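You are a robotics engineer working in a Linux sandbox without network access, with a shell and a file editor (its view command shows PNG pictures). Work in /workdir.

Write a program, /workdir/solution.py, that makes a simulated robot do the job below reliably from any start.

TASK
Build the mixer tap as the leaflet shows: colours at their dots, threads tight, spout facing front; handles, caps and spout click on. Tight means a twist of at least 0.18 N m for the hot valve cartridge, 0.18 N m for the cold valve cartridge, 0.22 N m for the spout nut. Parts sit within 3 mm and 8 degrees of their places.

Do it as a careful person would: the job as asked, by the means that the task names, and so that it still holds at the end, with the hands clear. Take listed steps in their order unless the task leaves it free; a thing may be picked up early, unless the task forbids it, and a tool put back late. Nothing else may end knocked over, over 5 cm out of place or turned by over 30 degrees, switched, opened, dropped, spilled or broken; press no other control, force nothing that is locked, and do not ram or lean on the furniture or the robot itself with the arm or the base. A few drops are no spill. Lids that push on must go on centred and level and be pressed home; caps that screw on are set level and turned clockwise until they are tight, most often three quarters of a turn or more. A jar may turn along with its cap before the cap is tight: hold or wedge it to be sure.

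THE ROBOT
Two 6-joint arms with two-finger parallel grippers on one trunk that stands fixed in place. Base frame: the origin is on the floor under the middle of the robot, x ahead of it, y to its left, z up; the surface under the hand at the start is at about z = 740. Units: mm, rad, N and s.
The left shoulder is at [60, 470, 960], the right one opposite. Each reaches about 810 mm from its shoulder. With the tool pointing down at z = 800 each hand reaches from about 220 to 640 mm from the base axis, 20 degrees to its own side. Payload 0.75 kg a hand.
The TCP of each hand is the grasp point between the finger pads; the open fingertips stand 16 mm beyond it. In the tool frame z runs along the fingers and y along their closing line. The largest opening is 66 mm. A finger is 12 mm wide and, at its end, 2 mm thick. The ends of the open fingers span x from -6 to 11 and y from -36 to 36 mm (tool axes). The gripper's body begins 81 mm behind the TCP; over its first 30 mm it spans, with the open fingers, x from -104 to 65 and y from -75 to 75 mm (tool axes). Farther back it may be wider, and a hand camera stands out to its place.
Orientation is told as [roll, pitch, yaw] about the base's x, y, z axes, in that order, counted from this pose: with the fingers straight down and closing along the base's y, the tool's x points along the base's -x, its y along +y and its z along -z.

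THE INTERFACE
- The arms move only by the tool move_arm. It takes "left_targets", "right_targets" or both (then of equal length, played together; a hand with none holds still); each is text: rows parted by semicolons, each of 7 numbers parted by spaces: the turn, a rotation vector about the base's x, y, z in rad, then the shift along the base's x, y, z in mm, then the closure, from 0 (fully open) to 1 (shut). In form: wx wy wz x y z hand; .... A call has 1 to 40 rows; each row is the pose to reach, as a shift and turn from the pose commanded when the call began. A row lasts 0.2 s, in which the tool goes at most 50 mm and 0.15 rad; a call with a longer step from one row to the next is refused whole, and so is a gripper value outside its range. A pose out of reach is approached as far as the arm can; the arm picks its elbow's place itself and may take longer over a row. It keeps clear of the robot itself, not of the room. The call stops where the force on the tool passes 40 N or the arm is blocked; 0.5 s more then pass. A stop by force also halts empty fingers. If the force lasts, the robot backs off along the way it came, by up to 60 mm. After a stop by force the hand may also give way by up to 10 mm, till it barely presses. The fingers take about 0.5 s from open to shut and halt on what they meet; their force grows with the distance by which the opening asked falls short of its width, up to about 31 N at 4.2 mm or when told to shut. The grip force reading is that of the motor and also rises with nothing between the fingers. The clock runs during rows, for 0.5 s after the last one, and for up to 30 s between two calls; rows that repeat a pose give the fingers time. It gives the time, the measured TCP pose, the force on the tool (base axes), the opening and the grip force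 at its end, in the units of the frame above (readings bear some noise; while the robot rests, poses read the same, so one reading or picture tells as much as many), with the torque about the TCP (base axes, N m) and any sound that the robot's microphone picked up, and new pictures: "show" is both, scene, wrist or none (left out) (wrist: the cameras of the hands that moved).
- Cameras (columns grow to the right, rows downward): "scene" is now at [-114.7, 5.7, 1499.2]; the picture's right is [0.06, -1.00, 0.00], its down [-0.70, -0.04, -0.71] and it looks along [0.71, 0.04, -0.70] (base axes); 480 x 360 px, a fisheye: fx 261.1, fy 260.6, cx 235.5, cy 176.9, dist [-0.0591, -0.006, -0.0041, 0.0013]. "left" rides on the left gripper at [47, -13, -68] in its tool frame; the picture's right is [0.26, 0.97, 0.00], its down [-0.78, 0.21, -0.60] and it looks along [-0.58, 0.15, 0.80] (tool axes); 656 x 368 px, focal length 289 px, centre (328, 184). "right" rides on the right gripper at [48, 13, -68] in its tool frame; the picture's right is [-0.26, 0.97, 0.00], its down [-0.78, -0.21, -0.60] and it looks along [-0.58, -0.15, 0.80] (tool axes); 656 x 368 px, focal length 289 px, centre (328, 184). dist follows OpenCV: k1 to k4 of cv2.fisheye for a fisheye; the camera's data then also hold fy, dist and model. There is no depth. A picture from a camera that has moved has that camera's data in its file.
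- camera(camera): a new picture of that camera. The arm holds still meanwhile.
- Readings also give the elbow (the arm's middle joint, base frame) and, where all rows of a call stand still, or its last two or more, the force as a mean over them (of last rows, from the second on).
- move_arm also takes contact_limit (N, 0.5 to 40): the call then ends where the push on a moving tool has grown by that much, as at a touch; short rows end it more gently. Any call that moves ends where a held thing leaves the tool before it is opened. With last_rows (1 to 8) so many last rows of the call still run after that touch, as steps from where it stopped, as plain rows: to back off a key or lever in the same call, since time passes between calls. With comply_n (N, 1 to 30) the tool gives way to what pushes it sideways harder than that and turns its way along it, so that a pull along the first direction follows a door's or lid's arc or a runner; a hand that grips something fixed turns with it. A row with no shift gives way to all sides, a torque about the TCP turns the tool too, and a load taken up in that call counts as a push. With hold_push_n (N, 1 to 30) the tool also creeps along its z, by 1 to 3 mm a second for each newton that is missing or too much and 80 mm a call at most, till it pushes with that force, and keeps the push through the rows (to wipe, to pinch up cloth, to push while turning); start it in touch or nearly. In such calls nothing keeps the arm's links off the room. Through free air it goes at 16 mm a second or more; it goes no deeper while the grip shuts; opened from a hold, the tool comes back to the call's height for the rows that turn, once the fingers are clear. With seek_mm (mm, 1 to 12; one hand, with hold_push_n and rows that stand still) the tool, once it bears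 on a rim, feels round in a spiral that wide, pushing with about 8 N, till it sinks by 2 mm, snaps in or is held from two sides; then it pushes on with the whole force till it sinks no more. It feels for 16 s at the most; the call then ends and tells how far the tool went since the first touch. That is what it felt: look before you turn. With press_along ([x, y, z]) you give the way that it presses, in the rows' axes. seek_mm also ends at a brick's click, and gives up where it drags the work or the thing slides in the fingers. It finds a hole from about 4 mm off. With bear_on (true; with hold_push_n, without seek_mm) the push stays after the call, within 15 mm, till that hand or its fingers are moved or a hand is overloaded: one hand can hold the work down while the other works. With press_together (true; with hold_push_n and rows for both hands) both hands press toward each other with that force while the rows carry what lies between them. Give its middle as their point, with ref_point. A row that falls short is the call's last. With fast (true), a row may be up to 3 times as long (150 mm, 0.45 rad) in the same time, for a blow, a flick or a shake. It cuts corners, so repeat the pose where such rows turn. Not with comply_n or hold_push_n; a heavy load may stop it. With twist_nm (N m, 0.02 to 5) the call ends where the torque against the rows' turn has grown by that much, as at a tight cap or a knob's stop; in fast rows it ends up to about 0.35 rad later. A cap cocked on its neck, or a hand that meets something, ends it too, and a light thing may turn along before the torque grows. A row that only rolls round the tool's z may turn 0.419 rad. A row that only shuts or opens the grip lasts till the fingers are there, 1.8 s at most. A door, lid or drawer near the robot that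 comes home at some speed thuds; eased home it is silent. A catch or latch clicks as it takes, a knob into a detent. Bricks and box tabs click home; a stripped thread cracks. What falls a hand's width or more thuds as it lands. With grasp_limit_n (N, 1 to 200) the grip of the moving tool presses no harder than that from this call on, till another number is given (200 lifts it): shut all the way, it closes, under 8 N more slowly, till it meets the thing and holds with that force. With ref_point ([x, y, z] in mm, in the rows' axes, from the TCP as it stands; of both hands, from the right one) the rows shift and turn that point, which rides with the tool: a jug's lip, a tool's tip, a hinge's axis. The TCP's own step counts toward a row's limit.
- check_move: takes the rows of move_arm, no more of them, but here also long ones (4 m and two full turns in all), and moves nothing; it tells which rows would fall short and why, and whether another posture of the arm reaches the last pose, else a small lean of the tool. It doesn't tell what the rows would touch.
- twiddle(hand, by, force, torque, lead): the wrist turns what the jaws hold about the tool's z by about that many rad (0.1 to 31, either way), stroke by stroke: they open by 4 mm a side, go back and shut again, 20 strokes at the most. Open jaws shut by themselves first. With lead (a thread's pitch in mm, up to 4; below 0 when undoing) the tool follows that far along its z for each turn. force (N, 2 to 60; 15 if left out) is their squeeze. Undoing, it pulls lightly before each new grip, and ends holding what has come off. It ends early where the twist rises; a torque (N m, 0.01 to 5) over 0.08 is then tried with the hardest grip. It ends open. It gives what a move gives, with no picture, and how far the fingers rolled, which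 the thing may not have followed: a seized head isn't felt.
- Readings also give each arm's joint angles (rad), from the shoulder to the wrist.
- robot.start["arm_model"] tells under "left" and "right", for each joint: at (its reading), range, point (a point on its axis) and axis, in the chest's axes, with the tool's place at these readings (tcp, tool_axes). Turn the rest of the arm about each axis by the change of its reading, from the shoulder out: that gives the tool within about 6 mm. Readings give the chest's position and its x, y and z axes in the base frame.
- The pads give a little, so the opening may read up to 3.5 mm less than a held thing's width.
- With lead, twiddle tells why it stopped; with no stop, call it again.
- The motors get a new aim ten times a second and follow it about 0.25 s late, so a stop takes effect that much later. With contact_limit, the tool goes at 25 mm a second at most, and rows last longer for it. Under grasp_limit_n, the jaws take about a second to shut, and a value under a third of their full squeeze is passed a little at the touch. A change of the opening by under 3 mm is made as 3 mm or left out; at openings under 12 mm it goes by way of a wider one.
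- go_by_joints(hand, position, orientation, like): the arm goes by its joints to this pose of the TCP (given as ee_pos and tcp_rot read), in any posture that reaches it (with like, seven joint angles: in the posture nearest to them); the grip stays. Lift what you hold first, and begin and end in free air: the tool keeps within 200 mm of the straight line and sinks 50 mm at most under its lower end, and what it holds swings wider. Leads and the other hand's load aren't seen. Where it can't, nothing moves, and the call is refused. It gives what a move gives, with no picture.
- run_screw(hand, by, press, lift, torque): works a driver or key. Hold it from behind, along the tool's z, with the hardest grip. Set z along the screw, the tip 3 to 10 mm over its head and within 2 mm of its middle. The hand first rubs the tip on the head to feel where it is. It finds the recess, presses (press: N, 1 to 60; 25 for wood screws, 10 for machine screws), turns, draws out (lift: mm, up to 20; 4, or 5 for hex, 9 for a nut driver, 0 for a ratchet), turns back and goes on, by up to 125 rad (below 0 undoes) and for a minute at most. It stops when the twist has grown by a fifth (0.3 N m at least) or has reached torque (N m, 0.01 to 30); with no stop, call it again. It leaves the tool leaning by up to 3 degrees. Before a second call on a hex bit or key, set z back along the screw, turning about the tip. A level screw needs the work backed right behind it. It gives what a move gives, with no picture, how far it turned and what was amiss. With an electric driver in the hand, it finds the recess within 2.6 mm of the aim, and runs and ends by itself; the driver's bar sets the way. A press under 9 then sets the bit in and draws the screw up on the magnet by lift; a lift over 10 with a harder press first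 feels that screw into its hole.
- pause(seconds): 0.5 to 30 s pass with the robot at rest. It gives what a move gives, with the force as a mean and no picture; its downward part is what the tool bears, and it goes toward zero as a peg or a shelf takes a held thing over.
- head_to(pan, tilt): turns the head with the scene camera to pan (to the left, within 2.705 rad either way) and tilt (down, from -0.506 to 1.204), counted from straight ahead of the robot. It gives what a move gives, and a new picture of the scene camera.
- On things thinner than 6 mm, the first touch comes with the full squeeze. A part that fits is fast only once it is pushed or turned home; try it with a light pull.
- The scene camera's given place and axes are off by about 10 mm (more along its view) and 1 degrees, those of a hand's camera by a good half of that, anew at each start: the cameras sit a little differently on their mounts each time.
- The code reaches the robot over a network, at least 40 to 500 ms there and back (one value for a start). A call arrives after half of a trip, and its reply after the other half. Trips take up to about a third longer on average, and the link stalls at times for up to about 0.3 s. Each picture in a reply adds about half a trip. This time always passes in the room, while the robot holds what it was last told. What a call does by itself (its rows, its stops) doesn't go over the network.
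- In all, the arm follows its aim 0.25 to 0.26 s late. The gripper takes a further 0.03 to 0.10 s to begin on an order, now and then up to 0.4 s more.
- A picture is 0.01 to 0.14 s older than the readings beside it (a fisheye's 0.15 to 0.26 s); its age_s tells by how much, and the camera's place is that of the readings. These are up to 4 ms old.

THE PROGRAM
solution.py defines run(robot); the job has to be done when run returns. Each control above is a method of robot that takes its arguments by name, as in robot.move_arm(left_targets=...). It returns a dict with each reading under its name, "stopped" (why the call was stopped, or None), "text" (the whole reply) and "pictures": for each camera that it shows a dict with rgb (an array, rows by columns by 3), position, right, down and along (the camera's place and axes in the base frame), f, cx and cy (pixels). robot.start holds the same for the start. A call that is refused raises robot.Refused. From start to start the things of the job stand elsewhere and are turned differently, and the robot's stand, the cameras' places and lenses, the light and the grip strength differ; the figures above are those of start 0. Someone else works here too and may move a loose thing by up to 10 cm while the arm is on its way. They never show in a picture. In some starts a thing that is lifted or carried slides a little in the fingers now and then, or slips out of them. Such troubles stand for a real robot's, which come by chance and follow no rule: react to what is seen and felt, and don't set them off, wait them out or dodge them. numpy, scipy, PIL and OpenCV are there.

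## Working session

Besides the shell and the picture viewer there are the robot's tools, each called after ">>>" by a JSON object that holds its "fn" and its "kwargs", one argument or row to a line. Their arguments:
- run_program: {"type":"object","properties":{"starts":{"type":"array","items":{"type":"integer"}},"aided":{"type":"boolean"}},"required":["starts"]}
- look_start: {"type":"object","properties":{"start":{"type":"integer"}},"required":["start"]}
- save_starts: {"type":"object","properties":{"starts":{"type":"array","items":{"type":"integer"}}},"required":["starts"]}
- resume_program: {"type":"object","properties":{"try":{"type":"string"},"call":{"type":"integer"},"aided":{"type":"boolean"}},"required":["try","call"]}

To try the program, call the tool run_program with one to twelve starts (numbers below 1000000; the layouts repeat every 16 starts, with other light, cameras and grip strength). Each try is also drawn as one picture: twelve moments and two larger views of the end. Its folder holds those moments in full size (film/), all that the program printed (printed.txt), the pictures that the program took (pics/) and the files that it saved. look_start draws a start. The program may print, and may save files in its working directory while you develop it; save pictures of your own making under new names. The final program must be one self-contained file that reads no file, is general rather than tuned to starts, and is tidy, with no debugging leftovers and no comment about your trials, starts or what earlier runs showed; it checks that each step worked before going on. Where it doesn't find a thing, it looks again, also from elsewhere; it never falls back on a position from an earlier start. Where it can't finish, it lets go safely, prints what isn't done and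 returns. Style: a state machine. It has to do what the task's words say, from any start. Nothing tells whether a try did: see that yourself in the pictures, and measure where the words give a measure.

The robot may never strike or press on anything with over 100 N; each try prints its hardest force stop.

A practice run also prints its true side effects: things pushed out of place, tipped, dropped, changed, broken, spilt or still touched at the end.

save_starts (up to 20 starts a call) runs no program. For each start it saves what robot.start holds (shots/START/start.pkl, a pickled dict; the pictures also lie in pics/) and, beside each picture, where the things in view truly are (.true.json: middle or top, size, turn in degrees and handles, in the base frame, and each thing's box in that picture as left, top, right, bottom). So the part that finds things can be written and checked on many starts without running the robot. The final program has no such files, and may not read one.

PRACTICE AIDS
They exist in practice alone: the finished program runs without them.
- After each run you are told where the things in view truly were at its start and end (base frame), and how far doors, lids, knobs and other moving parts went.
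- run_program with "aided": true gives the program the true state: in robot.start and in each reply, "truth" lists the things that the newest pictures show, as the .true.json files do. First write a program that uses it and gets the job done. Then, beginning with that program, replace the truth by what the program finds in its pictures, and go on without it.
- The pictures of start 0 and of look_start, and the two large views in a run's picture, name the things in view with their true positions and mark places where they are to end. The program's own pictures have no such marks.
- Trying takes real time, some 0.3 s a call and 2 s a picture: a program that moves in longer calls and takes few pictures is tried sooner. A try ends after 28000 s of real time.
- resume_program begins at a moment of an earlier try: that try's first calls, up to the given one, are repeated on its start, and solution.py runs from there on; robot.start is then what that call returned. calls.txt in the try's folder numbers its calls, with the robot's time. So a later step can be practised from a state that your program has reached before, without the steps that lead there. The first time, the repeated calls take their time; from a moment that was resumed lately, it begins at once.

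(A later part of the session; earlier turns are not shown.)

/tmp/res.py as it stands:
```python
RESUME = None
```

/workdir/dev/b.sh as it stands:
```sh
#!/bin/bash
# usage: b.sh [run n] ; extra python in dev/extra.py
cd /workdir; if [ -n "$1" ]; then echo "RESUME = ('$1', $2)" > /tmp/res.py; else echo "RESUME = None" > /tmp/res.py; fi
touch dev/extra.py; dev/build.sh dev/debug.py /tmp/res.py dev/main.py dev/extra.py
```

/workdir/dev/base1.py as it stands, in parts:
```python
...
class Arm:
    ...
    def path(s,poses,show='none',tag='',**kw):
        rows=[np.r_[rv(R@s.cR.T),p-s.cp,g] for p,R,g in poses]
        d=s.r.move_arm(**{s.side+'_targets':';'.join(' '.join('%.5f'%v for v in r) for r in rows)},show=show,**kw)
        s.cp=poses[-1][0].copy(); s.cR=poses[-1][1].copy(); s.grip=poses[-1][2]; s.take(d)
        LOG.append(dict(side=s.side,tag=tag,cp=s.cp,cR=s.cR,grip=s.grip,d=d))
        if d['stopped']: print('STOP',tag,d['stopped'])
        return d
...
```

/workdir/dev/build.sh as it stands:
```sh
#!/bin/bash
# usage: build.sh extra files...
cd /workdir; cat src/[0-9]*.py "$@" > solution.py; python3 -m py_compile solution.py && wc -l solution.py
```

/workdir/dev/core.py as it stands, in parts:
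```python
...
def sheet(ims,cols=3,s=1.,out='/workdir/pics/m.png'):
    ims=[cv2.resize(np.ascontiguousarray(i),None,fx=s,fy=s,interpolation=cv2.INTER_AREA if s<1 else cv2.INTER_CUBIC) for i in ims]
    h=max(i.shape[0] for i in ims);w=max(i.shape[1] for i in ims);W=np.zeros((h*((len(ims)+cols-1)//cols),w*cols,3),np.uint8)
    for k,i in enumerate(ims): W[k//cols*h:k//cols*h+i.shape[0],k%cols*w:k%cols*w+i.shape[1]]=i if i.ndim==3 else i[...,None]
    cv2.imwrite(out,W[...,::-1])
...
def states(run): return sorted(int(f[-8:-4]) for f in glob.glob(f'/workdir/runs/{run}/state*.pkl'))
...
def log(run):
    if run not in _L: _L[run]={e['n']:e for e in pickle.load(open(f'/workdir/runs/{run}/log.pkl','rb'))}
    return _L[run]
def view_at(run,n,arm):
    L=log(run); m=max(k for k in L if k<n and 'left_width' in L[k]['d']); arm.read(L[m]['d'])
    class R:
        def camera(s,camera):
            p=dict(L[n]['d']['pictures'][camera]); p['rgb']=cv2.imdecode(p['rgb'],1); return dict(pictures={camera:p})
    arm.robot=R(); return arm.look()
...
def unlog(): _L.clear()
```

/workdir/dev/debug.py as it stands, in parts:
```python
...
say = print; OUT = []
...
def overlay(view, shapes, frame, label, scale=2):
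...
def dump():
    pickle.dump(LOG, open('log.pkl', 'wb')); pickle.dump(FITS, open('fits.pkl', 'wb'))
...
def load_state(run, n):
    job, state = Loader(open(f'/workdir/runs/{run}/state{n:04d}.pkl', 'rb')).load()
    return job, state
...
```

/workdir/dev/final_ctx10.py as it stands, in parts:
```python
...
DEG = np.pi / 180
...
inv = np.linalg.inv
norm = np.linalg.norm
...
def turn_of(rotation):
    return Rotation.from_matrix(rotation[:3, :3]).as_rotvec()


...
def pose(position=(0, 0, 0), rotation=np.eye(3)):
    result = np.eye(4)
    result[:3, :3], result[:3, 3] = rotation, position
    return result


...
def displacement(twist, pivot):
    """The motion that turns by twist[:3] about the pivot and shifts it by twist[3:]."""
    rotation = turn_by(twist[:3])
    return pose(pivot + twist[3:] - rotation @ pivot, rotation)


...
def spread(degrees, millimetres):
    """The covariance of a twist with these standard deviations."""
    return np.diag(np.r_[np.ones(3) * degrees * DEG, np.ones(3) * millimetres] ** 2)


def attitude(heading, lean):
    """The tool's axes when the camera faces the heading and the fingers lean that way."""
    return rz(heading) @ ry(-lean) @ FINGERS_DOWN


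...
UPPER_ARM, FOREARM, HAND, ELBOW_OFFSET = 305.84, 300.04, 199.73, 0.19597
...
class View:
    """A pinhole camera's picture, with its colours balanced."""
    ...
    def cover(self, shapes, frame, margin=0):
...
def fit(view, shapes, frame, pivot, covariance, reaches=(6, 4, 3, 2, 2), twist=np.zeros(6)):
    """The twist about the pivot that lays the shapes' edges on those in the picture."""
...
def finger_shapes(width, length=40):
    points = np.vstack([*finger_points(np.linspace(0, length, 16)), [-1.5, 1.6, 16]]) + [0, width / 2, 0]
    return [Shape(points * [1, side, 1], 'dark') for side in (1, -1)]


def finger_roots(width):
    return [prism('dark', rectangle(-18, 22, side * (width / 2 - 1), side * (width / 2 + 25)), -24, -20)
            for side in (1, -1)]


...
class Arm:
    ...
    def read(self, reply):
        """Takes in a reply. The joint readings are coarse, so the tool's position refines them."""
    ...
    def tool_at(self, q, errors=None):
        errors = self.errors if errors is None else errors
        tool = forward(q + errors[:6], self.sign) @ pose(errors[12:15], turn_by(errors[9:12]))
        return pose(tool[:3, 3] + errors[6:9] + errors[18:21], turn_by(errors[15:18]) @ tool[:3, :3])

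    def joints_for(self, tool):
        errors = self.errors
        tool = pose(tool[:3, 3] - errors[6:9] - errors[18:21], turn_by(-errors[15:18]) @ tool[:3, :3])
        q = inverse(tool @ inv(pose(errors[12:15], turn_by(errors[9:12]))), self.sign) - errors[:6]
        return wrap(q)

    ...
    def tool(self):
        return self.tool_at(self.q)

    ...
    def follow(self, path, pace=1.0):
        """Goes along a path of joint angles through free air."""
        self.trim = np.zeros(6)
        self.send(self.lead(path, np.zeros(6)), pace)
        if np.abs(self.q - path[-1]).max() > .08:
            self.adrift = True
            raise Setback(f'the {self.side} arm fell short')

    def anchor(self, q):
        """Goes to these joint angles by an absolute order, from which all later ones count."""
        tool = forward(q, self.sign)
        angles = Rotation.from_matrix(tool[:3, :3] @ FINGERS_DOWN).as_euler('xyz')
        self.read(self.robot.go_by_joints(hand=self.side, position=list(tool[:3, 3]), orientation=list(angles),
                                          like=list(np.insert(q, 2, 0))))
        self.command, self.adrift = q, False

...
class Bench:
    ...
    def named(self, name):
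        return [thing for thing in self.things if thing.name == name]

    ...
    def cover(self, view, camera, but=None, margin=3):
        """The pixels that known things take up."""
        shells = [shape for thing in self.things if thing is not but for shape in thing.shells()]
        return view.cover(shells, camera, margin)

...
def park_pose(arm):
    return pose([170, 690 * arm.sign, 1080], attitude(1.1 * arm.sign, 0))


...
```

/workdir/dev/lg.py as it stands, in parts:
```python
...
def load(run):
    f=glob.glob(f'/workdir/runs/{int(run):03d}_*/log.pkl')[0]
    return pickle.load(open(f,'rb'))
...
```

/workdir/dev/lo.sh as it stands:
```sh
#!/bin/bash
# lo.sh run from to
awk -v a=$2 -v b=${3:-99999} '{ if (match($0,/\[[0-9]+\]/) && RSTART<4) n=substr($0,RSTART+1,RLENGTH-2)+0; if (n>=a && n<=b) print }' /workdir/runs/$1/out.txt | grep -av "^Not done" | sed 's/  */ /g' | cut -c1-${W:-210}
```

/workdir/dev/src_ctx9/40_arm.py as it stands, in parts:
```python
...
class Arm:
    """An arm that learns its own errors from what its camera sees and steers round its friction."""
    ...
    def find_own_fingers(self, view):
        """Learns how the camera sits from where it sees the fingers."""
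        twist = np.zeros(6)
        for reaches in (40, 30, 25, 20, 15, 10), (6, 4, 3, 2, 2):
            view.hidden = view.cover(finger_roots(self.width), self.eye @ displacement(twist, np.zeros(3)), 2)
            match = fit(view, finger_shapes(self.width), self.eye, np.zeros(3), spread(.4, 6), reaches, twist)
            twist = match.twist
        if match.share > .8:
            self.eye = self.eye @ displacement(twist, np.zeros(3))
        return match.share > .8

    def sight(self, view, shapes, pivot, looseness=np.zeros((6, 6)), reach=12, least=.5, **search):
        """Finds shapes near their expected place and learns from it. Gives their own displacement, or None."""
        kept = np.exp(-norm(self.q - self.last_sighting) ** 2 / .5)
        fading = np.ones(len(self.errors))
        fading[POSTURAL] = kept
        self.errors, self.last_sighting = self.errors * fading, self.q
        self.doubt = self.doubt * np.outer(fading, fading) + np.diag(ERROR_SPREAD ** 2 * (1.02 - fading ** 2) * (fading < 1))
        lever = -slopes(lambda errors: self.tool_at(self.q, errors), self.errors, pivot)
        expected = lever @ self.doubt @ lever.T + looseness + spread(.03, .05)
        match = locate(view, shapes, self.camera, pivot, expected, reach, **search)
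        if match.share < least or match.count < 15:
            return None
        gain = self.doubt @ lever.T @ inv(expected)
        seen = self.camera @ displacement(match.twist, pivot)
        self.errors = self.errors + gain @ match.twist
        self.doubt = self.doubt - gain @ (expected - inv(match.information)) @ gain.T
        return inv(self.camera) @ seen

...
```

View /workdir/pics/m.png

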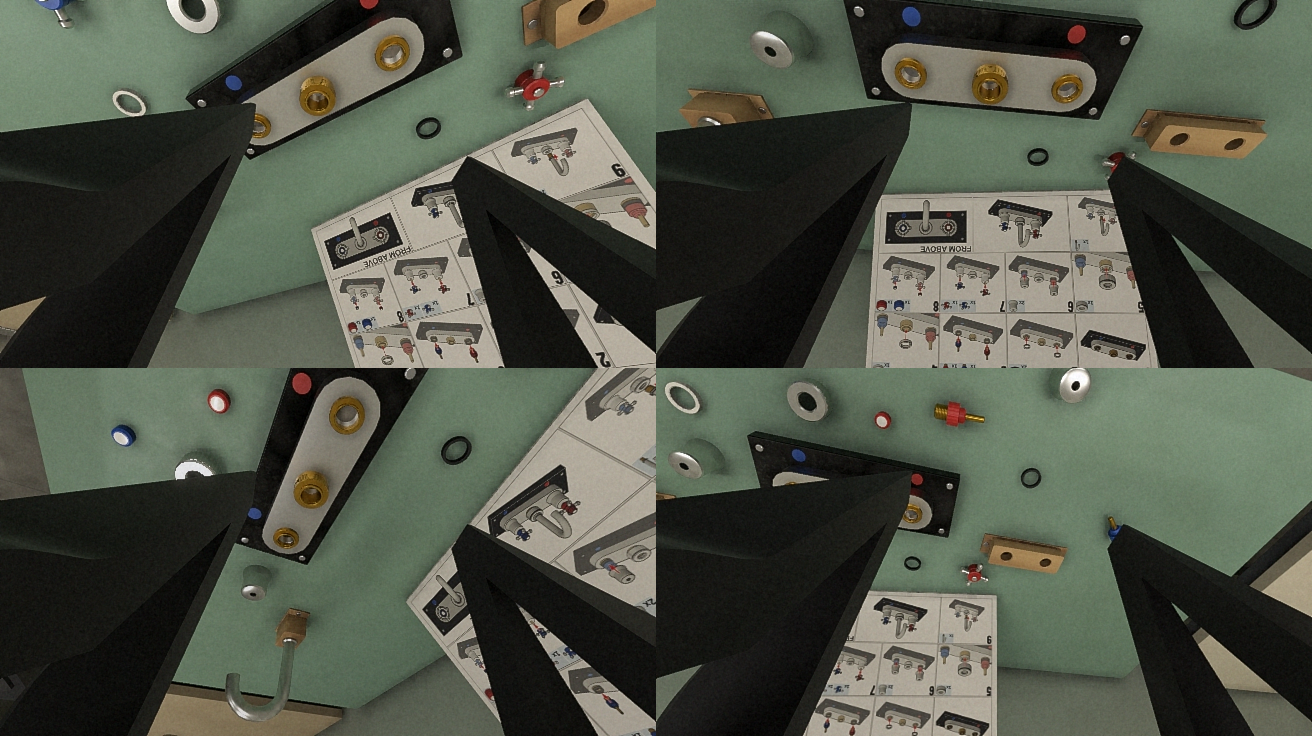

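```bash
cd /workdir; cat > dev/t90.py <<'E'
exec(open('/workdir/dev/core.py').read())
run='062_start91'
L=log(run)
job,st=load_state(run,18); arm=job.arms[0]
ims=[]
for n in (7,10,14,17):
    if L[n]['name']!='camera': n=min(k for k in L if k>=n and L[k]['name']=='camera')
    view=view_at(run,n,arm)
    twist=np.zeros(6)
    for reaches in (40, 30, 25, 20, 15, 10), (6, 4, 3, 2, 2):
        view.hidden = view.cover(finger_roots(arm.width), arm.eye @ displacement(twist, np.zeros(3)), 2)
        match = fit(view, finger_shapes(arm.width), arm.eye, np.zeros(3), spread(.4, 6), reaches, twist)
        twist = match.twist
        say(n,match.share,match.count,twist[:3]/DEG,twist[3:],arm.width)
    ims.append(overlay(view,finger_shapes(arm.width),arm.eye@displacement(twist,np.zeros(3)),str(n),1))
    if n==7: ims.append(overlay(view,finger_shapes(arm.width),arm.eye,'prior',1))
sheet(ims[:4],2)
E
python3 dev/t90.py
```

```text
8 0.4206896551724138 61.0 [ 0.78 -0.58 -2.71] [-6.3   5.77 25.77] 65.9
8 0.3108108108108108 23.0 [ 0.38  0.01 -0.38] [-4.56  6.75 15.85] 65.9
11 0.46875 60.0 [-0.2  -0.46 -1.78] [-1.46  7.45 12.11] 65.9
11 0.17647058823529413 12.0 [ 0.   -0.03 -0.07] [0.41 8.5  9.28] 65.9
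14 0.4928571428571429 69.0 [ 0.55 -0.87 -2.48] [-5.1   6.13 22.1 ] 65.9
14 0.2982456140350877 17.0 [-0.03  0.02  0.04] [-5.22  7.11 18.48] 65.9
17 0.3706293706293706 53.0 [ 0.21 -0.06 -2.83] [-5.97  5.92 25.5 ] 65.9
17 0.2676056338028169 19.0 [-0.08  0.03  0.04] [-4.3   7.34 16.62] 65.9
```

View /workdir/pics/m.png

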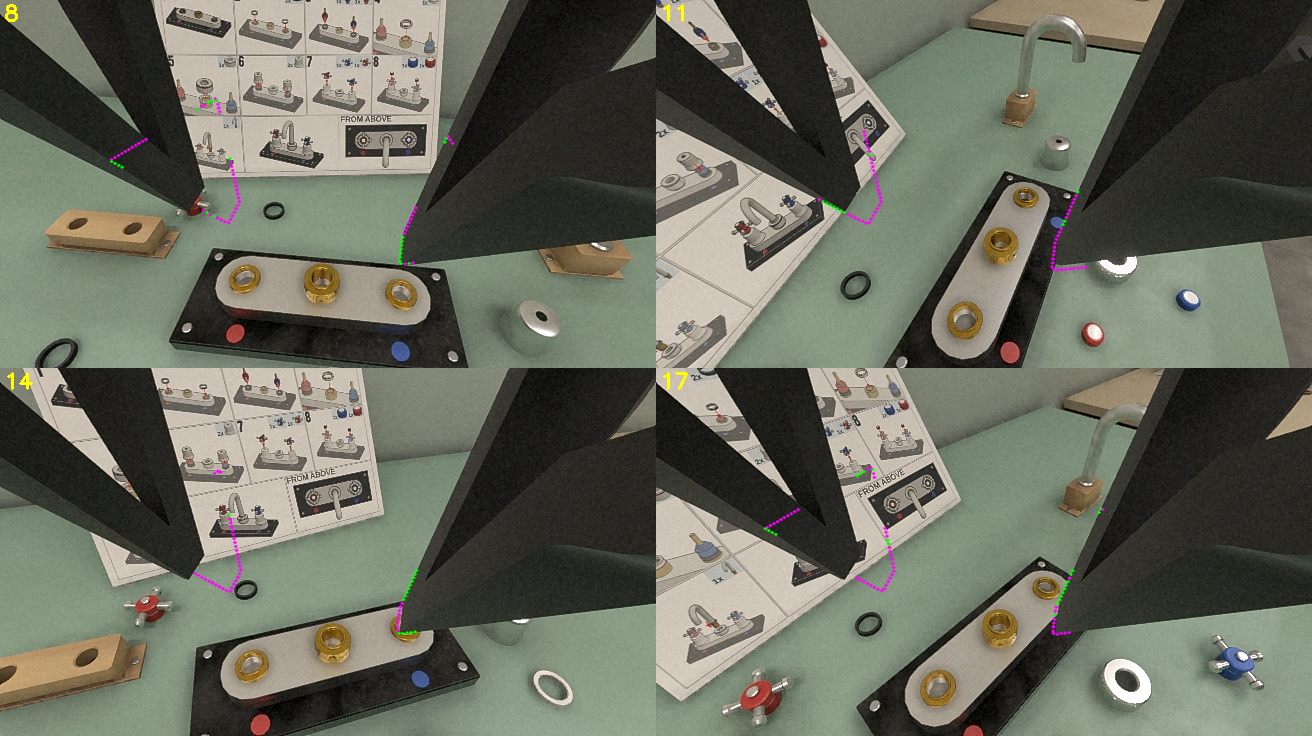

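```bash
cd /workdir; ls shots | tr '\n' ' '; cat > dev/t91.py <<'E'
exec(open('/workdir/dev/core.py').read())
seen={}
for d in sorted(glob.glob('/workdir/runs/0[3-6]*_start*'))[::-1]:
    s=int(d.split('start')[-1]); run=os.path.basename(d)
    if s in seen or not os.path.exists(d+'/pics/000_left.json'): continue
    st=states(run)
    if not st: continue
    try: job,_=load_state(run,st[-1])
    except Exception as e: continue
    row=[]
    for a in job.arms:
        j=json.load(open(f'{d}/pics/000_{a.side}.json'))
        row.append((inv(a.eye)[:3,3],j))
    seen[s]=row
say(len(seen)); say(seen[91][0][1])
for k in 0,1:
    P=np.array([r[k][0] for r in seen.values()]); say(P.mean(0),P.std(0),P.min(0),P.max(0)); say(seen[91][k][0])
E
python3 dev/t91.py
```

```text
0 1 10 11 12 13 14 15 2 3 4 5 6 7 8 9 84
{'position': [254.0, 174.3, 1147.7], 'right': [-0.2539, 0.9672, 0.0123], 'down': [0.7791, 0.197, 0.595], 'along': [0.5731, 0.1607, -0.8036], 'f': 289.4, 'cx': 328.0, 'cy': 184.0, 'age_s': 0.039}
[ 47.08 -13.15 -67.06] [4.67 3.32 5.88] [ 35.08 -23.12 -80.5 ] [ 57.36  -6.23 -50.86]
[ 42.82 -21.64 -62.1 ]
[ 47.66  12.29 -67.66] [4.32 3.62 5.4 ] [ 38.18   4.29 -79.28] [ 56.54  23.63 -53.36]
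[ 49.59   9.55 -70.46]
```

```bash
cd /workdir; cat > dev/t92.py <<'E'
exec(open('/workdir/dev/core.py').read())
seen={}
for d in sorted(glob.glob('/workdir/runs/0[4-6]*_start*'))[::-1]:
    s=int(d.split('start')[-1]); run=os.path.basename(d)
    if s in seen or not os.path.exists(d+'/log.pkl') or not states(run): continue
    try: L=log(run); job,_=load_state(run,states(run)[-1])
    except Exception as e: continue
    if min(L)>1: unlog(); continue
    row=[]
    for a in job.arms:
        ns=[k for k in L if L[k]['name']=='camera' and L[k]['kw']['camera']==a.side][:4]
        for n in ns[1:3]:
            v=view_at(run,n,a); row.append(dict(s=s,side=a.side,n=n,rgb=v.rgb.clip(0,255).astype(np.uint8),focal=v.focal,centre=v.centre,eye=a.eye,width=a.width))
    seen[s]=row; unlog()
pickle.dump([r for v in seen.values() for r in v],open('/workdir/dev/fing.pkl','wb')); say(len(seen))
E
python3 dev/t92.py
cat > dev/t93.py <<'E'
exec(open('/workdir/dev/core.py').read())
S=pickle.load(open('/workdir/dev/fing.pkl','rb'))
rng=np.random.default_rng(0)
def one(view,eye,width,twist):
    for reaches in (40, 30, 25, 20, 15, 10), (6, 4, 3, 2, 2):
        view.hidden = view.cover(finger_roots(width), eye @ displacement(twist, np.zeros(3)), 2)
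        match = fit(view, finger_shapes(width), eye, np.zeros(3), spread(.4, 6), reaches, twist)
        twist = match.twist
    return match
R=[]
t=time.time()
for s in S[::2]:
    v=View(s['rgb'],s['focal'],s['centre'])
    for k in range(4):
        e=rng.normal(0,7,3)*(k>0); eye=s['eye']@pose(e)
        m=one(v,eye,s['width'],np.zeros(6)); err=norm(inv(eye@displacement(m.twist,np.zeros(3)))[:3,3]-inv(s['eye'])[:3,3])
        R.append((s['s'],k,*e,m.share,m.count,err))
R=np.array(R); say((time.time()-t)/len(R))
g=R[:,-1]<2
say('k0',np.percentile(R[R[:,1]==0][:,5:],[0,5,50,100],axis=0))
say('good',g.mean(),np.percentile(R[g][:,5:],[0,1,5,50,100],axis=0))
say('bad',R[~g][np.argsort(-R[~g][:,5])][:25])
E
python3 dev/t93.py
```

```text
Traceback (most recent call last):
  File "/workdir/dev/t92.py", line 8, in <module>
    if min(L)>1: unlog(); continue
       ~~~^^^
ValueError: min() iterable argument is empty
Traceback (most recent call last):
  File "/workdir/dev/t93.py", line 2, in <module>
    S=pickle.load(open('/workdir/dev/fing.pkl','rb'))
                  ~~~~^^^^^^^^^^^^^^^^^^^^^^^^^^^^^^
FileNotFoundError: [Errno 2] No such file or directory: '/workdir/dev/fing.pkl'
```

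```bash
cd /workdir; sed -i 's/if min(L)>1:/if not L or min(L)>1:/' dev/t92.py; python3 dev/t92.py; python3 dev/t93.py
```

```text
Traceback (most recent call last):
  File "/workdir/dev/t92.py", line 13, in <module>
    v=view_at(run,n,a); row.append(dict(s=s,side=a.side,n=n,rgb=v.rgb.clip(0,255).astype(np.uint8),focal=v.focal,centre=v.centre,eye=a.eye,width=a.width))
  File "<string>", line 44, in view_at
  File "<string>", line 694, in read
AttributeError: 'Arm' object has no attribute 'snapped'
Traceback (most recent call last):
  File "/workdir/dev/t93.py", line 2, in <module>
    S=pickle.load(open('/workdir/dev/fing.pkl','rb'))
                  ~~~~^^^^^^^^^^^^^^^^^^^^^^^^^^^^^^
FileNotFoundError: [Errno 2] No such file or directory: '/workdir/dev/fing.pkl'
```

```bash
cd /workdir; sed -i 's/    for a in job.arms:$/    for a in job.arms:\n        a.snapped=False/' dev/t92.py; python3 dev/t92.py; python3 dev/t93.py
```

```text
68
0.02669270511935739
k0 [[  0.74  56.     0.02]
 [  0.8   63.     0.04]
 [  0.91  82.     0.18]
 [  1.   140.     0.62]]
good 0.7849264705882353 [[  0.34  26.     0.01]
 [  0.55  56.     0.03]
 [  0.79  61.3    0.05]
 [  0.9   82.     0.19]
 [  1.   141.     1.6 ]]
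bad [[ 53.     3.    -0.11  -6.94   0.15   0.76  48.     6.14]
 [ 21.     3.     7.43  11.74  -6.13   0.74 162.    10.26]
 [ 77.     2.    -7.34   8.03   7.48   0.72  54.     4.34]
 [ 70.     1.    -0.45  -3.82   2.2    0.71  46.     4.93]
 [ 44.     2.    -4.11 -11.39  13.48   0.7   53.     5.3 ]
 [ 16.     1.     7.73  -7.08 -13.28   0.68  90.    14.53]
 [ 70.     2.    -4.24  -4.01  -4.25   0.67  45.     4.86]
 [ 25.     1.    -6.99   3.61  -1.55   0.67  46.     5.38]
 [ 30.     1.    -2.72  11.41  -2.2    0.66  33.    22.55]
 [ 37.     2.    -4.76  11.06  -1.45   0.65  55.     2.6 ]
 [ 43.     2.     2.66   8.15  -2.35   0.65  32.    18.63]
 [ 86.     3.    -3.17  -7.46  -2.42   0.64  43.     7.43]
 [ 86.     1.     5.97  -4.67   1.14   0.64  43.     7.41]
 [ 22.     1.    -8.07  -8.73   1.14   0.63  33.    14.2 ]
 [ 31.     2.     2.41  -9.98  -0.71   0.63  29.    15.56]
 [ 20.     1.    -3.2    9.24  -5.74   0.62  44.    11.29]
 [ 31.     2.   -14.37   7.31  12.12   0.61  30.    22.91]
 [ 86.     1.    -3.42  12.32   1.39   0.61  30.    23.76]
 [ 64.     2.    -2.45 -14.22   3.79   0.61  33.    23.66]
 [ 80.     3.     6.44  -7.85   8.06   0.61  39.    14.64]
 [ 33.     2.    -0.88  -7.67   0.61   0.61  31.    14.48]
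 [ 59.     2.   -10.24   5.95  12.95   0.61  43.     4.72]
 [ 52.     3.    -0.37   8.42  -0.87   0.6   49.     7.18]
 [ 59.     1.    -1.87   8.32  -2.44   0.6   43.     4.48]
 [ 75.     3.    -0.93   9.09  -6.77   0.59  61.     5.91]]
```

```bash
cd /workdir; cat > dev/t94.py <<'E'
exec(open('/workdir/dev/core.py').read())
S=pickle.load(open('/workdir/dev/fing.pkl','rb'))
rng=np.random.default_rng(0)
def one(view,eye,width,twist,first):
    for reaches in first, (6, 4, 3, 2, 2):
        view.hidden = view.cover(finger_roots(width), eye @ displacement(twist, np.zeros(3)), 2)
        match = fit(view, finger_shapes(width), eye, np.zeros(3), spread(.4, 6), reaches, twist)
        twist = match.twist
    return match
R=[]
t=time.time()
for s in S[int(sys.argv[1])::2]:
    v=View(s['rgb'],s['focal'],s['centre'])
    e=rng.normal(0,7,3); eye=s['eye']@pose(e)
    M=[one(v,eye,s['width'],np.r_[0,0,0,sh],(40,30,25,20,15,10)) for sh in product((0,9,-9),repeat=3)]
    errs=np.array([norm(inv(eye@displacement(m.twist,np.zeros(3)))[:3,3]-inv(s['eye'])[:3,3]) for m in M])
    k=int(np.argmax([m.share*(m.count>50) for m in M])); m=M[k]
    R.append((s['s'],(errs<2).sum(),*e,m.share,m.count,errs[k],max([x.share*(x.count>50) for x,er in zip(M,errs) if er>2]+[0])))
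R=np.array(R); say((time.time()-t)/len(R))
say(np.percentile(R[:,[1,5,6,7,8]],[0,2,5,50,95,100],axis=0))
say('bad',R[np.argsort(-R[:,7])][:6])
say('low',R[np.argsort(R[:,5])][:6])
E
python3 dev/t94.py 0 > /tmp/a.txt & python3 dev/t94.py 1; wait; cat /tmp/a.txt
```

```text
0.7379501619759727
[[  0.     0.41  53.     0.02   0.  ]
 [  2.     0.74  57.1    0.03   0.  ]
 [  3.     0.82  63.     0.04   0.  ]
 [ 11.     0.92  84.     0.18   0.46]
 [ 18.     1.   114.     0.39   0.81]
 [ 23.     1.   153.    30.58   0.86]]
bad [[ 37.     0.   -26.41   1.82  -0.18   0.41  64.    30.58   0.41]
 [ 48.     2.    -6.75 -21.74  -8.     0.53  93.     0.68   0.48]
 [ 23.    18.     1.53   5.91   6.95   0.95  96.     0.66   0.  ]
 [ 70.     3.   -16.79   3.59  -2.08   0.82 106.     0.48   0.43]
 [ 24.    14.    -4.34  -7.03   2.57   0.92  71.     0.45   0.82]
 [ 52.    12.     4.06  -1.37   3.96   1.   101.     0.44   0.  ]]
low [[ 37.     0.   -26.41   1.82  -0.18   0.41  64.    30.58   0.41]
 [ 48.     2.    -6.75 -21.74  -8.     0.53  93.     0.68   0.48]
 [ 52.     2.     0.95  16.17  -5.51   0.59 153.     0.18   0.  ]
 [ 44.    11.    -1.3   -9.92  -5.79   0.81  64.     0.26   0.41]
 [ 22.    12.    -4.07   3.72   0.62   0.81  64.     0.26   0.57]
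 [ 59.    14.    -1.43  -7.3    4.29   0.81  69.     0.13   0.44]]
0.7438868389410132
[[  0.     0.4   52.     0.02   0.  ]
 [  1.7    0.7   54.7    0.03   0.  ]
 [  3.     0.8   60.75   0.04   0.  ]
 [ 11.     0.9   83.5    0.18   0.47]
 [ 17.25   1.   111.25   0.43   0.8 ]
 [ 23.     1.   141.    29.22   0.86]]
bad [[ 37.     0.   -26.41   1.82  -0.18   0.4   62.    29.22   0.4 ]
 [ 48.     2.    -6.75 -21.74  -8.     0.53  91.     0.66   0.48]
 [ 23.     8.     1.53   5.91   6.95   0.78  76.     0.6    0.  ]
 [ 22.    13.    -4.07   3.72   0.62   0.85  95.     0.51   0.  ]
 [ 40.     9.    -1.54  -3.71 -20.55   0.87 122.     0.44   0.55]
 [ 52.    12.     4.06  -1.37   3.96   1.   101.     0.43   0.  ]]
low [[ 37.     0.   -26.41   1.82  -0.18   0.4   62.    29.22   0.4 ]
 [ 48.     2.    -6.75 -21.74  -8.     0.53  91.     0.66   0.48]
 [ 52.     3.     0.95  16.17  -5.51   0.6   98.     0.37   0.  ]
 [ 16.    10.     6.44  -7.85   8.06   0.74  72.     0.04   0.  ]
 [ 25.     9.     1.59   8.14  -7.62   0.78  52.     0.17   0.45]
 [ 23.     8.     1.53   5.91   6.95   0.78  76.     0.6    0.  ]]
```

```bash
cd /workdir; python3 - <<'E'
exec(open('dev/ed.py').read())
s=open('src/40_arm.py').read()
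a=s.index("        twist = np.zeros(6)\n        for reaches in (40"); b=s.index("    def sight(")
s=s[:a]+'''        twists, hand = [np.r_[0, 0, 0, shift] for shift in product((0, 9, -9), repeat=3)], np.zeros(3)
        for reaches in (40, 30, 25, 20, 15, 10), (6, 4, 3, 2, 2), (3, 2, 2):
            matches = []
            for twist in twists:
                view.hidden = view.cover(finger_roots(self.width), self.eye @ displacement(twist, hand), 2)
                matches.append(fit(view, finger_shapes(self.width), self.eye, hand, spread(.4, 6), reaches, twist))
            twists = [match.twist for match in matches]
        found = [match for match in matches if match.share > .8 and match.count > 50]
        if found:
            self.eye = self.eye @ displacement(max(found, key=lambda match: match.share).twist, hand)
        return bool(found)

'''+s[b:]
open('src/40_arm.py','w').write(s)
E
cat > dev/t95.py <<'E'
exec(open('/workdir/dev/core.py').read())
S=pickle.load(open('/workdir/dev/fing.pkl','rb'))
rng=np.random.default_rng(int(sys.argv[1])+5); R=[]
class A: pass
for s in S[int(sys.argv[1])::2]:
    v=View(s['rgb'],s['focal'],s['centre']); a=A(); a.width=s['width']
    e=np.array([47,-13*(1 if s['side']=='left' else -1),-68])-inv(s['eye'])[:3,3] if sys.argv[2]=='real' else rng.normal(0,7,3)
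    a.eye=inv(pose(e)@inv(s['eye'])); ok=Arm.find_own_fingers(a,v)
    R.append((s['s'],ok,*e,norm(inv(a.eye)[:3,3]-inv(s['eye'])[:3,3])))
R=np.array(R); ok=R[:,1]>0; say(ok.mean(),np.percentile(R[ok,-1],[50,95,100])); say(R[~ok])
E
for m in real rand; do python3 dev/t95.py 0 $m > /tmp/a.txt & python3 dev/t95.py 1 $m; wait; cat /tmp/a.txt; done
```

```text
1.0 [0.19 0.4  0.65]
[]
0.9558823529411765 [0.18 0.39 0.52]
[[83.    0.    8.82  0.49 -3.27  9.42]
 [69.    0.    1.08  9.99 -3.66 10.7 ]
 [39.    0.    0.07 -4.71 -1.57  4.96]
 [23.    0.    1.92  1.03 -3.42  4.05]
 [25.    0.   -8.08  2.91  6.2  10.59]
 [16.    0.   -1.38 -2.56 -2.96  4.15]]
0.9926470588235294 [0.17 0.39 0.67]
[[59.    0.    6.96  1.18 11.26 13.29]]
0.9338235294117647 [0.18 0.37 0.44]
[[ 84.     0.     0.72  -6.05   6.27   8.75]
 [ 83.     0.    -7.95   2.95  -7.38  11.24]
 [ 69.     0.     4.37  -6.49  -8.05  11.23]
 [ 51.     0.    -0.57  19.42  -1.35  19.47]
 [ 49.     0.     6.   -16.79  -8.11  19.59]
 [ 39.     0.     5.9   -4.87  -6.33   9.93]
 [ 23.     0.    -0.37  -3.05   2.71   4.09]
 [ 25.     0.     3.52   1.4    1.9    4.24]
 [ 16.     0.     3.63   3.73  -2.5    5.77]]
```

```bash
cd /workdir; dev/lo.sh 062_start89 1030 1070 | cut -c1-170; echo; dev/lo.sh 062_start93 1405 1445 | cut -c1-200; dev/lo.sh 062_start93 1610 1655 | cut -c1-200
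```

```text
 [1031] come miss [-0.4 -1.3 -2. ] a0.4
 [1032] close w 23.2
 [1035] ~~ heard: thud
 [1037] DROP blue handle [ -60. -173. 122.] [([490.0, 176.0, 841.0], 0, 90.0), ([495.0, -152.0, 755.0], 163, 48.0)]
CARRY: test drop
[1037] t=2493 RECOVER blue handle
[1038] t=2496 SURVEY blue handle
 [1042] fit see_body 0.00 0 r[0. 0. 0.] t[0. 0. 0.]
 [1042] found [] 0.0
 [1045] fit see_body 0.98 46 r[ 0.1 -0. 0. ] t[0.2 0.4 0.9]
 [1045] fit see_part 0.80 39 r[-0. -0. -0.5] t[-0. 2.4 0.3]
 [1045] fit see_part 0.92 47 r[ 0.3 -0.2 -0.2] t[-1.5 4.9 0.1]
 [1045] found [('blue handle', [507.0, -138.0, 750.0])] 3.1
[1045] t=2528 CHOOSE blue handle
 plan right 21.8 at [ 507. -138. 750.] pick h104 l-20 put h96 l75 to [301. -14. 806.] cpu 1.5
[1045] t=2528 FETCH blue handle
 [1047] fit see_body 1.00 104 r[-0. 0. -0.1] t[ 0.2 -0.9 -0.2]
 [1047] fit see_part 0.74 65 r[-0. 0. -4.3] t[ 0.7 -0.1 0.1]
 [1050] come miss [-0.2 0. 0.5] a0.2
 [1051] close w 24.1
[1052] t=2547 LAY_DOWN blue handle
 [1054] fit see_held 0.83 74 r[-0.6 4.3 0.7] t[0.3 0.2 1.2]
 [1057] come miss [ 1.1 -0.2 0. ] a3.1
 [1059] sink miss [-0.8 -0.7 -1.4] a0.5
[1062] t=2566 SURVEY blue handle
 [1063] ~~ heard: thud, thud, thud
 [1067] fit see_body 0.00 0 r[0. 0. 0.] t[0. 0. 0.]
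 [1067] fit see_part 0.95 244 r[ 0. -0. 0.] t[ 0.9 1. -0.6]
 [1067] found [] 0.0
 [1069] fit see_body 1.00 39 r[ 0. 0. -0.] t[-0.3 0.1 0. ]
 [1069] fit see_part 0.94 218 r[0.1 0. 0.1] t[ 0.6 -0.6 0.3]
 [1069] found [] 0.0

 [1408] fit see_body 1.00 173 r[ 0.1 0. -0. ] t[ 0.1 0.1 -0.2]
 [1408] fit see_part 0.72 55 r[ 0. -0. -2.2] t[ 1. -5. 0.1]
 [1408] found [] 0.0
 [1410] fit see_body 1.00 58 r[0. 0. 0.] t[-0.1 0.1 -0. ]
 [1410] fit see_part 0.76 132 r[0.1 0. 1.9] t[-1.9 -0.7 0.5]
 [1410] found [] 0.0
 [1412] fit see_body 0.97 167 r[-0.2 -0. 0. ] t[ 0.3 -0.6 0. ]
 [1412] found [] 0.0
 [1417] fit see_body 0.98 129 r[0. 0.1 0. ] t[-0.1 0.2 0.6]
 [1417] found [] 0.0
 [1419] fit see_body 0.96 232 r[-0. -0. 0.1] t[-0.2 -0.1 0.1]
 [1419] found [] 1.0
 [1421] fit see_body 0.99 131 r[ 0. 0.1 -0.1] t[ 0. -0. 0.2]
 [1421] found [] 0.0
 [1424] fit see_body 0.99 225 r[-0.3 -0.3 -0.1] t[ 0.7 -1.2 2.3]
 [1424] found [] 0.0
 [1426] fit see_body 1.00 119 r[0.2 0.1 0. ] t[-0.6 1. -1.3]
 [1426] found [] 0.9
 [1428] fit see_body 0.99 186 r[-0.1 0.1 -0.1] t[-0.3 -0.5 0.4]
 [1428] fit see_part 0.85 22 r[0. 0. 1.6] t[ 0.9 1.1 -0. ]
 [1428] found [] 1.0
 [1430] fit see_body 0.88 111 r[-0. 0.2 -0. ] t[-0. -0.1 -0.2]
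 [1430] found [] 0.0
 [1434] fit see_body 0.98 183 r[ 0. 0. -0.] t[ 0.1 -0.1 -0.4]
 [1434] found [] 0.0
 [1436] fit see_body 1.00 72 r[-0. 0. 0.] t[-0. -0.1 -0. ]
 [1436] found [] 0.0
SURVEY: the shroud was not found
[1436] t=3797 RECOVER shroud
RECOVER: the right arm fell short
[1438] t=3802 RECOVER shroud
[1441] t=3806 CHOOSE red handle
 plan left 0.7 at [576. 406. 759.] pick h-43 l20 put h-45 l20 to [517. 77. 828.] cpu 0.1
[1441] t=3806 FETCH red handle
 [1444] fit see_body 0.00 0 r[0. 0. 0.] t[0. 0. 0.]
 [1444] fit see_part 0.85 76 r[ -0. 0. -11.] t[ 0.5 0.3 -0.5]
 [1610] come foot [ -0.2 0.2 122.6] tilt 0.0
 [1611] fit see_held 0.96 54 r[-0.3 -1.6 -0.3] t[ 0.8 0. -0.3]
 [1611] fit see_body 1.00 189 r[ 0. 0. -0.] t[-0.1 -0. 0.1]
 [1612] sink foot [ -0.6 -0.4 120.6] tilt 1.2
 [1613] settle foot [ -0.3 -0.6 117.3] tilt 1.4
 [1616] sink foot [ -0.5 0. 111.1] tilt 1.4
 [1617] ~~ heard: snap
 [1617] press True foot [ -0.2 -0.2 108.5] tilt 2.6
[1617] t=4245 RELEASE blue cap
[1620] t=4251 INSPECT blue cap
 [1622] fit see_body 0.99 177 r[-0. -0. 0.] t[ 0.2 -0.2 0. ]
 [1622] fit measure 0.76 31 r[ 0.6 -0.4 -0. ] t[0.1 0. 0.4]
 [1624] fit see_body 1.00 124 r[0. 0.1 0. ] t[-0.1 -0.1 0.1]
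 [1624] fit measure 0.70 28 r[-0.1 -0.2 0. ] t[-0.3 0.3 0. ]
 measured blue cap (array([ 0.1, -0.4, -0. ]), array([ 0.1, 0.4, -0.2]))
 truth [('hot index cap', [540.0, 76.0, 856.0], 0, 23.0), ('cold index cap', [540.0, -76.0, 856.0], 0, 150.0)]
[1624] t=4262 CHOOSE spout
 plan right 3.7 at [ 602. -323. 848.] pick h-108 l-50 put h-100 l-50 to [516. 1. 784.] cpu 0.3
[1624] t=4262 FETCH spout
 [1626] fit see_body 0.96 50 r[0.1 0. 0. ] t[-0.1 0.3 0.8]
 [1626] fit see_part 1.00 69 r[-0. 0. 0.3] t[0.2 2.6 0.1]
 [1626] fit see_part 0.40 70 r[-3. 1.2 1.5] t[-0.9 3. -0.7]
 [1626] fit see_part 0.40 70 r[-3. 1.2 1.5] t[-0.9 3. -0.7]
FETCH: the spout is not where it was
[1626] t=4270 RECOVER spout
[1628] t=4275 SURVEY spout
 [1632] fit see_body 0.00 0 r[0. 0. 0.] t[0. 0. 0.]
 [1632] found [] 0.9
 [1635] fit see_body 1.00 170 r[ 0. 0.1 -0. ] t[-0.2 0.1 -0.7]
 [1635] fit see_part 0.65 86 r[ 0. 0. -0.4] t[ 0.4 -1.7 0. ]
 [1635] found [] 0.0
 [1637] fit see_body 1.00 70 r[-0. -0. 0.] t[0.1 0. 0.1]
 [1637] fit see_part 0.96 198 r[-0.1 0. -0.2] t[ 1.6 0.1 -0.5]
 [1637] found [] 0.0
 [1639] fit see_body 0.97 147 r[-0.1 -0.1 -0. ] t[ 0.6 -0.3 0.6]
 [1639] found [] 0.0
 [1643] fit see_body 0.45 54 r[0.2 0. 0. ] t[0.6 0.7 0.6]
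 [1643] fit see_part 0.89 50 r[0.2 0. 0.2] t[-0.2 4.1 1.3]
 [1643] found [] 2.7
 [1645] fit see_body 0.86 225 r[-0.1 -0. -0. ] t[ 0. -0.2 0.4]
 [1645] found [] 0.9
 [1647] fit see_body 0.97 179 r[-0. 0.1 0. ] t[-0.4 0.4 -0.4]
 [1647] fit see_part 0.95 61 r[ 0. -0. 0.2] t[0.4 0.8 0.1]
 [1647] found [] 0.0
 [1648] ~~ stopped in row 7 (right hand): the arm was blocked (hand on something outside); the commanded pose is now the measured one
SURVEY: the right arm was stopped: stopped in row 7 (right hand): the arm was blocked (hand on something outside); the commanded pose is now the measured one
[1648] t=4350 RECOVER spout
 [1650] ~~ stopped in row 10 (right hand): the arm was blocked; the commanded pose is now the measured one
RECOVER: the right arm was stopped: stopped in row 10 (right hand): the arm was blocked; the commanded pose is now the measured one
[1650] t=4354 RECOVER spout
[1654] t=4361 SURVEY spout
```

```bash
cd /workdir; cat > dev/t96.py <<'E'
exec(open('/workdir/dev/core.py').read())
run='062_start93'; L=log(run); last=None
for n in sorted(L):
    for t in L[n]['d'].get('truth',[]):
        if 'swan' in t['name']:
            c=(t['centre'],t['yaw'],t['tilt'])
            if c!=last: say(n,L[n]['name'],c); last=c
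prev=None
for s in states(run):
    job,st=load_state(run,s); sp=job.bench.named('spout') if job.bench else []
    if sp:
        P=sp[0].place; c=(P[:3,3].round(0).tolist(),(turn_of(P)/DEG).round(0).tolist())
        if prev is None or norm(np.subtract(c[0],prev[0]))>3 or norm(np.subtract(c[1],prev[1]))>3: say('  bel',s,st,c); prev=c
E
python3 dev/t96.py
```

```text
1 go_by_joints ([589.0, -310.0, 835.0], -90.0, 2)
1648 move_arm ([592.0, -313.0, 837.0], -90.0, 2)
1649 move_arm ([592.0, -312.0, 837.0], -90.0, 2)
1650 move_arm ([590.0, -313.0, 835.0], -86.0, 1)
1657 move_arm ([590.0, -307.0, 836.0], -90.0, 2)
1658 camera ([590.0, -307.0, 836.0], -91.0, 2)
1659 move_arm ([596.0, -327.0, 837.0], -68.0, 3)
1660 camera ([596.0, -327.0, 837.0], -67.0, 3)
1661 move_arm ([595.0, -328.0, 836.0], -65.0, 2)
1663 move_arm ([593.0, -327.0, 835.0], -66.0, 2)
1668 move_arm ([595.0, -329.0, 836.0], -64.0, 2)
1670 move_arm ([598.0, -331.0, 837.0], -59.0, 2)
1671 move_arm ([599.0, -331.0, 837.0], -58.0, 2)
1672 move_arm ([597.0, -333.0, 835.0], -56.0, 1)
1696 move_arm ([598.0, -334.0, 836.0], -54.0, 2)
1697 move_arm ([598.0, -334.0, 836.0], -54.0, 1)
1698 move_arm ([598.0, -335.0, 835.0], -52.0, 1)
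1721 move_arm ([600.0, -338.0, 835.0], -49.0, 2)
1722 move_arm ([601.0, -338.0, 836.0], -48.0, 2)
1723 move_arm ([601.0, -339.0, 835.0], -45.0, 2)
1730 move_arm ([601.0, -338.0, 835.0], -45.0, 2)
1732 move_arm ([601.0, -339.0, 835.0], -45.0, 2)
1747 move_arm ([605.0, -341.0, 836.0], -43.0, 2)
1749 move_arm ([605.0, -341.0, 836.0], -42.0, 2)
1751 move_arm ([604.0, -341.0, 835.0], -41.0, 1)
1773 move_arm ([605.0, -340.0, 836.0], -44.0, 2)
1775 move_arm ([603.0, -340.0, 835.0], -42.0, 2)
1796 move_arm ([605.0, -341.0, 836.0], -43.0, 2)
1797 move_arm ([605.0, -340.0, 836.0], -43.0, 2)
1798 move_arm ([603.0, -340.0, 835.0], -41.0, 2)
1820 move_arm ([605.0, -341.0, 836.0], -42.0, 2)
1822 move_arm ([603.0, -340.0, 835.0], -41.0, 2)
1844 move_arm ([606.0, -340.0, 836.0], -43.0, 2)
1846 move_arm ([606.0, -340.0, 836.0], -42.0, 2)
1848 move_arm ([604.0, -341.0, 835.0], -40.0, 1)
1872 move_arm ([605.0, -340.0, 836.0], -43.0, 2)
1874 move_arm ([603.0, -340.0, 835.0], -41.0, 2)
  bel 22 survey ([608.0, -308.0, 752.0], [0.0, -3.0, -1.0])
  bel 947 choose ([609.0, -322.0, 754.0], [0.0, -4.0, -2.0])
  bel 957 carry ([612.0, -318.0, 754.0], [-0.0, -3.0, -7.0])
  bel 1075 recover ([608.0, -323.0, 754.0], [-1.0, -3.0, -9.0])
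  bel 1173 recover ([605.0, -324.0, 753.0], [-1.0, -2.0, -8.0])
  bel 1402 recover ([606.0, -327.0, 753.0], [-1.0, -3.0, -8.0])
```

```bash
cd /workdir; cat dev/ed.py; cat > dev/extra.py <<'E'
def main(r):
    arm = Arm(r, 'left'); arm.anchor(arm.joints_for(park_pose(arm)))
    q = arm.joints_for(pose([700, 470, 1150], attitude(0, 50 * DEG))); arm.follow([q])
    for bend in .5, .3, .25, .2, .15, .1, .05, .3, .6:
        q = q.copy(); q[1] += (q[2] - ELBOW_OFFSET - bend) / 2; q[2] = bend + ELBOW_OFFSET
        try: arm.follow([q], .4)
        except Setback as e: say(e, arm.reply['text'][:200]); arm.anchor(arm.q)
        say(bend, round(arm.q[2] - ELBOW_OFFSET, 3), (arm.tool[:3, 3] - arm.tool_at(q)[:3, 3]).round(1), np.round((arm.q - q) * 1e3))
E
dev/b.sh
```

```text
def sub(f,a,b):
    f=f if '/' in f else __import__('glob').glob(f'/workdir/src/{f}*')[0]
    s=open(f).read(); assert s.count(a)==1,(f,s.count(a),a); open(f,'w').write(s.replace(a,b))
def put(f,start,end,new):
    """replace from the text `start` up to (not including) `end`"""
    f=f if '/' in f else __import__('glob').glob(f'/workdir/src/{f}*')[0]
    s=open(f).read(); assert s.count(start)==1,(f,s.count(start),start); i=s.index(start); j=s.index(end,i+1) if end else len(s)
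    open(f,'w').write(s[:i]+new+s[j:])
1981 solution.py
```

>>> {"fn": "run_program", "kwargs": {
  "starts": [0],
  "aided": true
}}

```text
start 0: the program ran to its end; ended at 18 s after 11 calls; force stops 0; side effects: none; picture: runs/063_start0/film.png
truly, at the start (base frame, mm): valve seal middle [314.0, 230.0, 743.0], turned -159.0 degrees; chrome shroud middle [598.0, 248.0, 759.0], turned -87.0 degrees; valve seal middle [335.0, 144.0, 743.0], turned 151.0 degrees; chrome shroud middle [291.0, -142.0, 759.0], turned -52.0 degrees; nylon gland ring middle [474.0, 325.0, 743.0], turned 135.0 degrees; spout nut middle [617.0, -309.0, 750.0], turned -172.0 degrees; swan neck spout middle [539.0, -210.0, 835.0], turned -90.0 degrees; hot valve cartridge middle [645.0, 377.0, 753.0], turned 123.0 degrees; cold valve cartridge middle [414.0, 149.0, 757.0], turned 141.0 degrees; hot cross handle middle [644.0, 101.0, 755.0], turned -165.0 degrees; cold cross handle middle [334.0, -47.0, 755.0], turned 126.0 degrees; cold index cap middle [370.0, 92.0, 746.0], turned -59.0 degrees
truly, at the end (base frame, mm): valve seal middle [314.0, 230.0, 743.0], turned -159.0 degrees; chrome shroud middle [598.0, 248.0, 759.0], turned -87.0 degrees; valve seal middle [335.0, 144.0, 743.0], turned 151.0 degrees; chrome shroud middle [291.0, -142.0, 759.0], turned -52.0 degrees; nylon gland ring middle [474.0, 325.0, 743.0], turned 135.0 degrees; spout nut middle [617.0, -309.0, 750.0], turned -172.0 degrees; swan neck spout middle [539.0, -210.0, 835.0], turned -90.0 degrees; hot valve cartridge middle [645.0, 377.0, 753.0], turned 123.0 degrees; cold valve cartridge middle [414.0, 149.0, 757.0], turned 141.0 degrees; hot cross handle middle [644.0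, 101.0, 755.0], turned -165.0 degrees; cold cross handle middle [334.0, -47.0, 755.0], turned 126.0 degrees; cold index cap middle [370.0, 92.0, 746.0], turned -59.0 degrees
0.5 0.484 [ 0.8 -1.1  0.4] [  2.   8. -16.  -3.  10.   2.]
0.3 0.296 [ 0.6 -0.2  0.4] [-0.  2. -4.  3. -1. -3.]
0.25 0.244 [-0.7 -0.2 -1.6] [-0.  3. -6.  3. 12. -3.]
0.2 0.228 [ 0.5 -0.  -3.3] [ -0.  -9.  28.   2. -16.  -3.]
0.15 0.172 [-1.   0.1 -1.3] [ -1. -11.  22.   2.  -5.  -3.]
0.1 0.17 [  6.4   0.2 -22.8] [ -1.  -2.  70.   2. -37.  -3.]
0.05 0.076 [-1.2 -0.1 -0.6] [ -1. -14.  26.   3.  -6.  -5.]
0.3 0.296 [ 1.   0.7 -2.9] [-0.  6. -4. -3.  3.  2.]
0.6 0.596 [ 1.3 -1.  -1.2] [ 1.  5. -4.  2. -1. -5.]
real 13 cpu 1 calls 11
```

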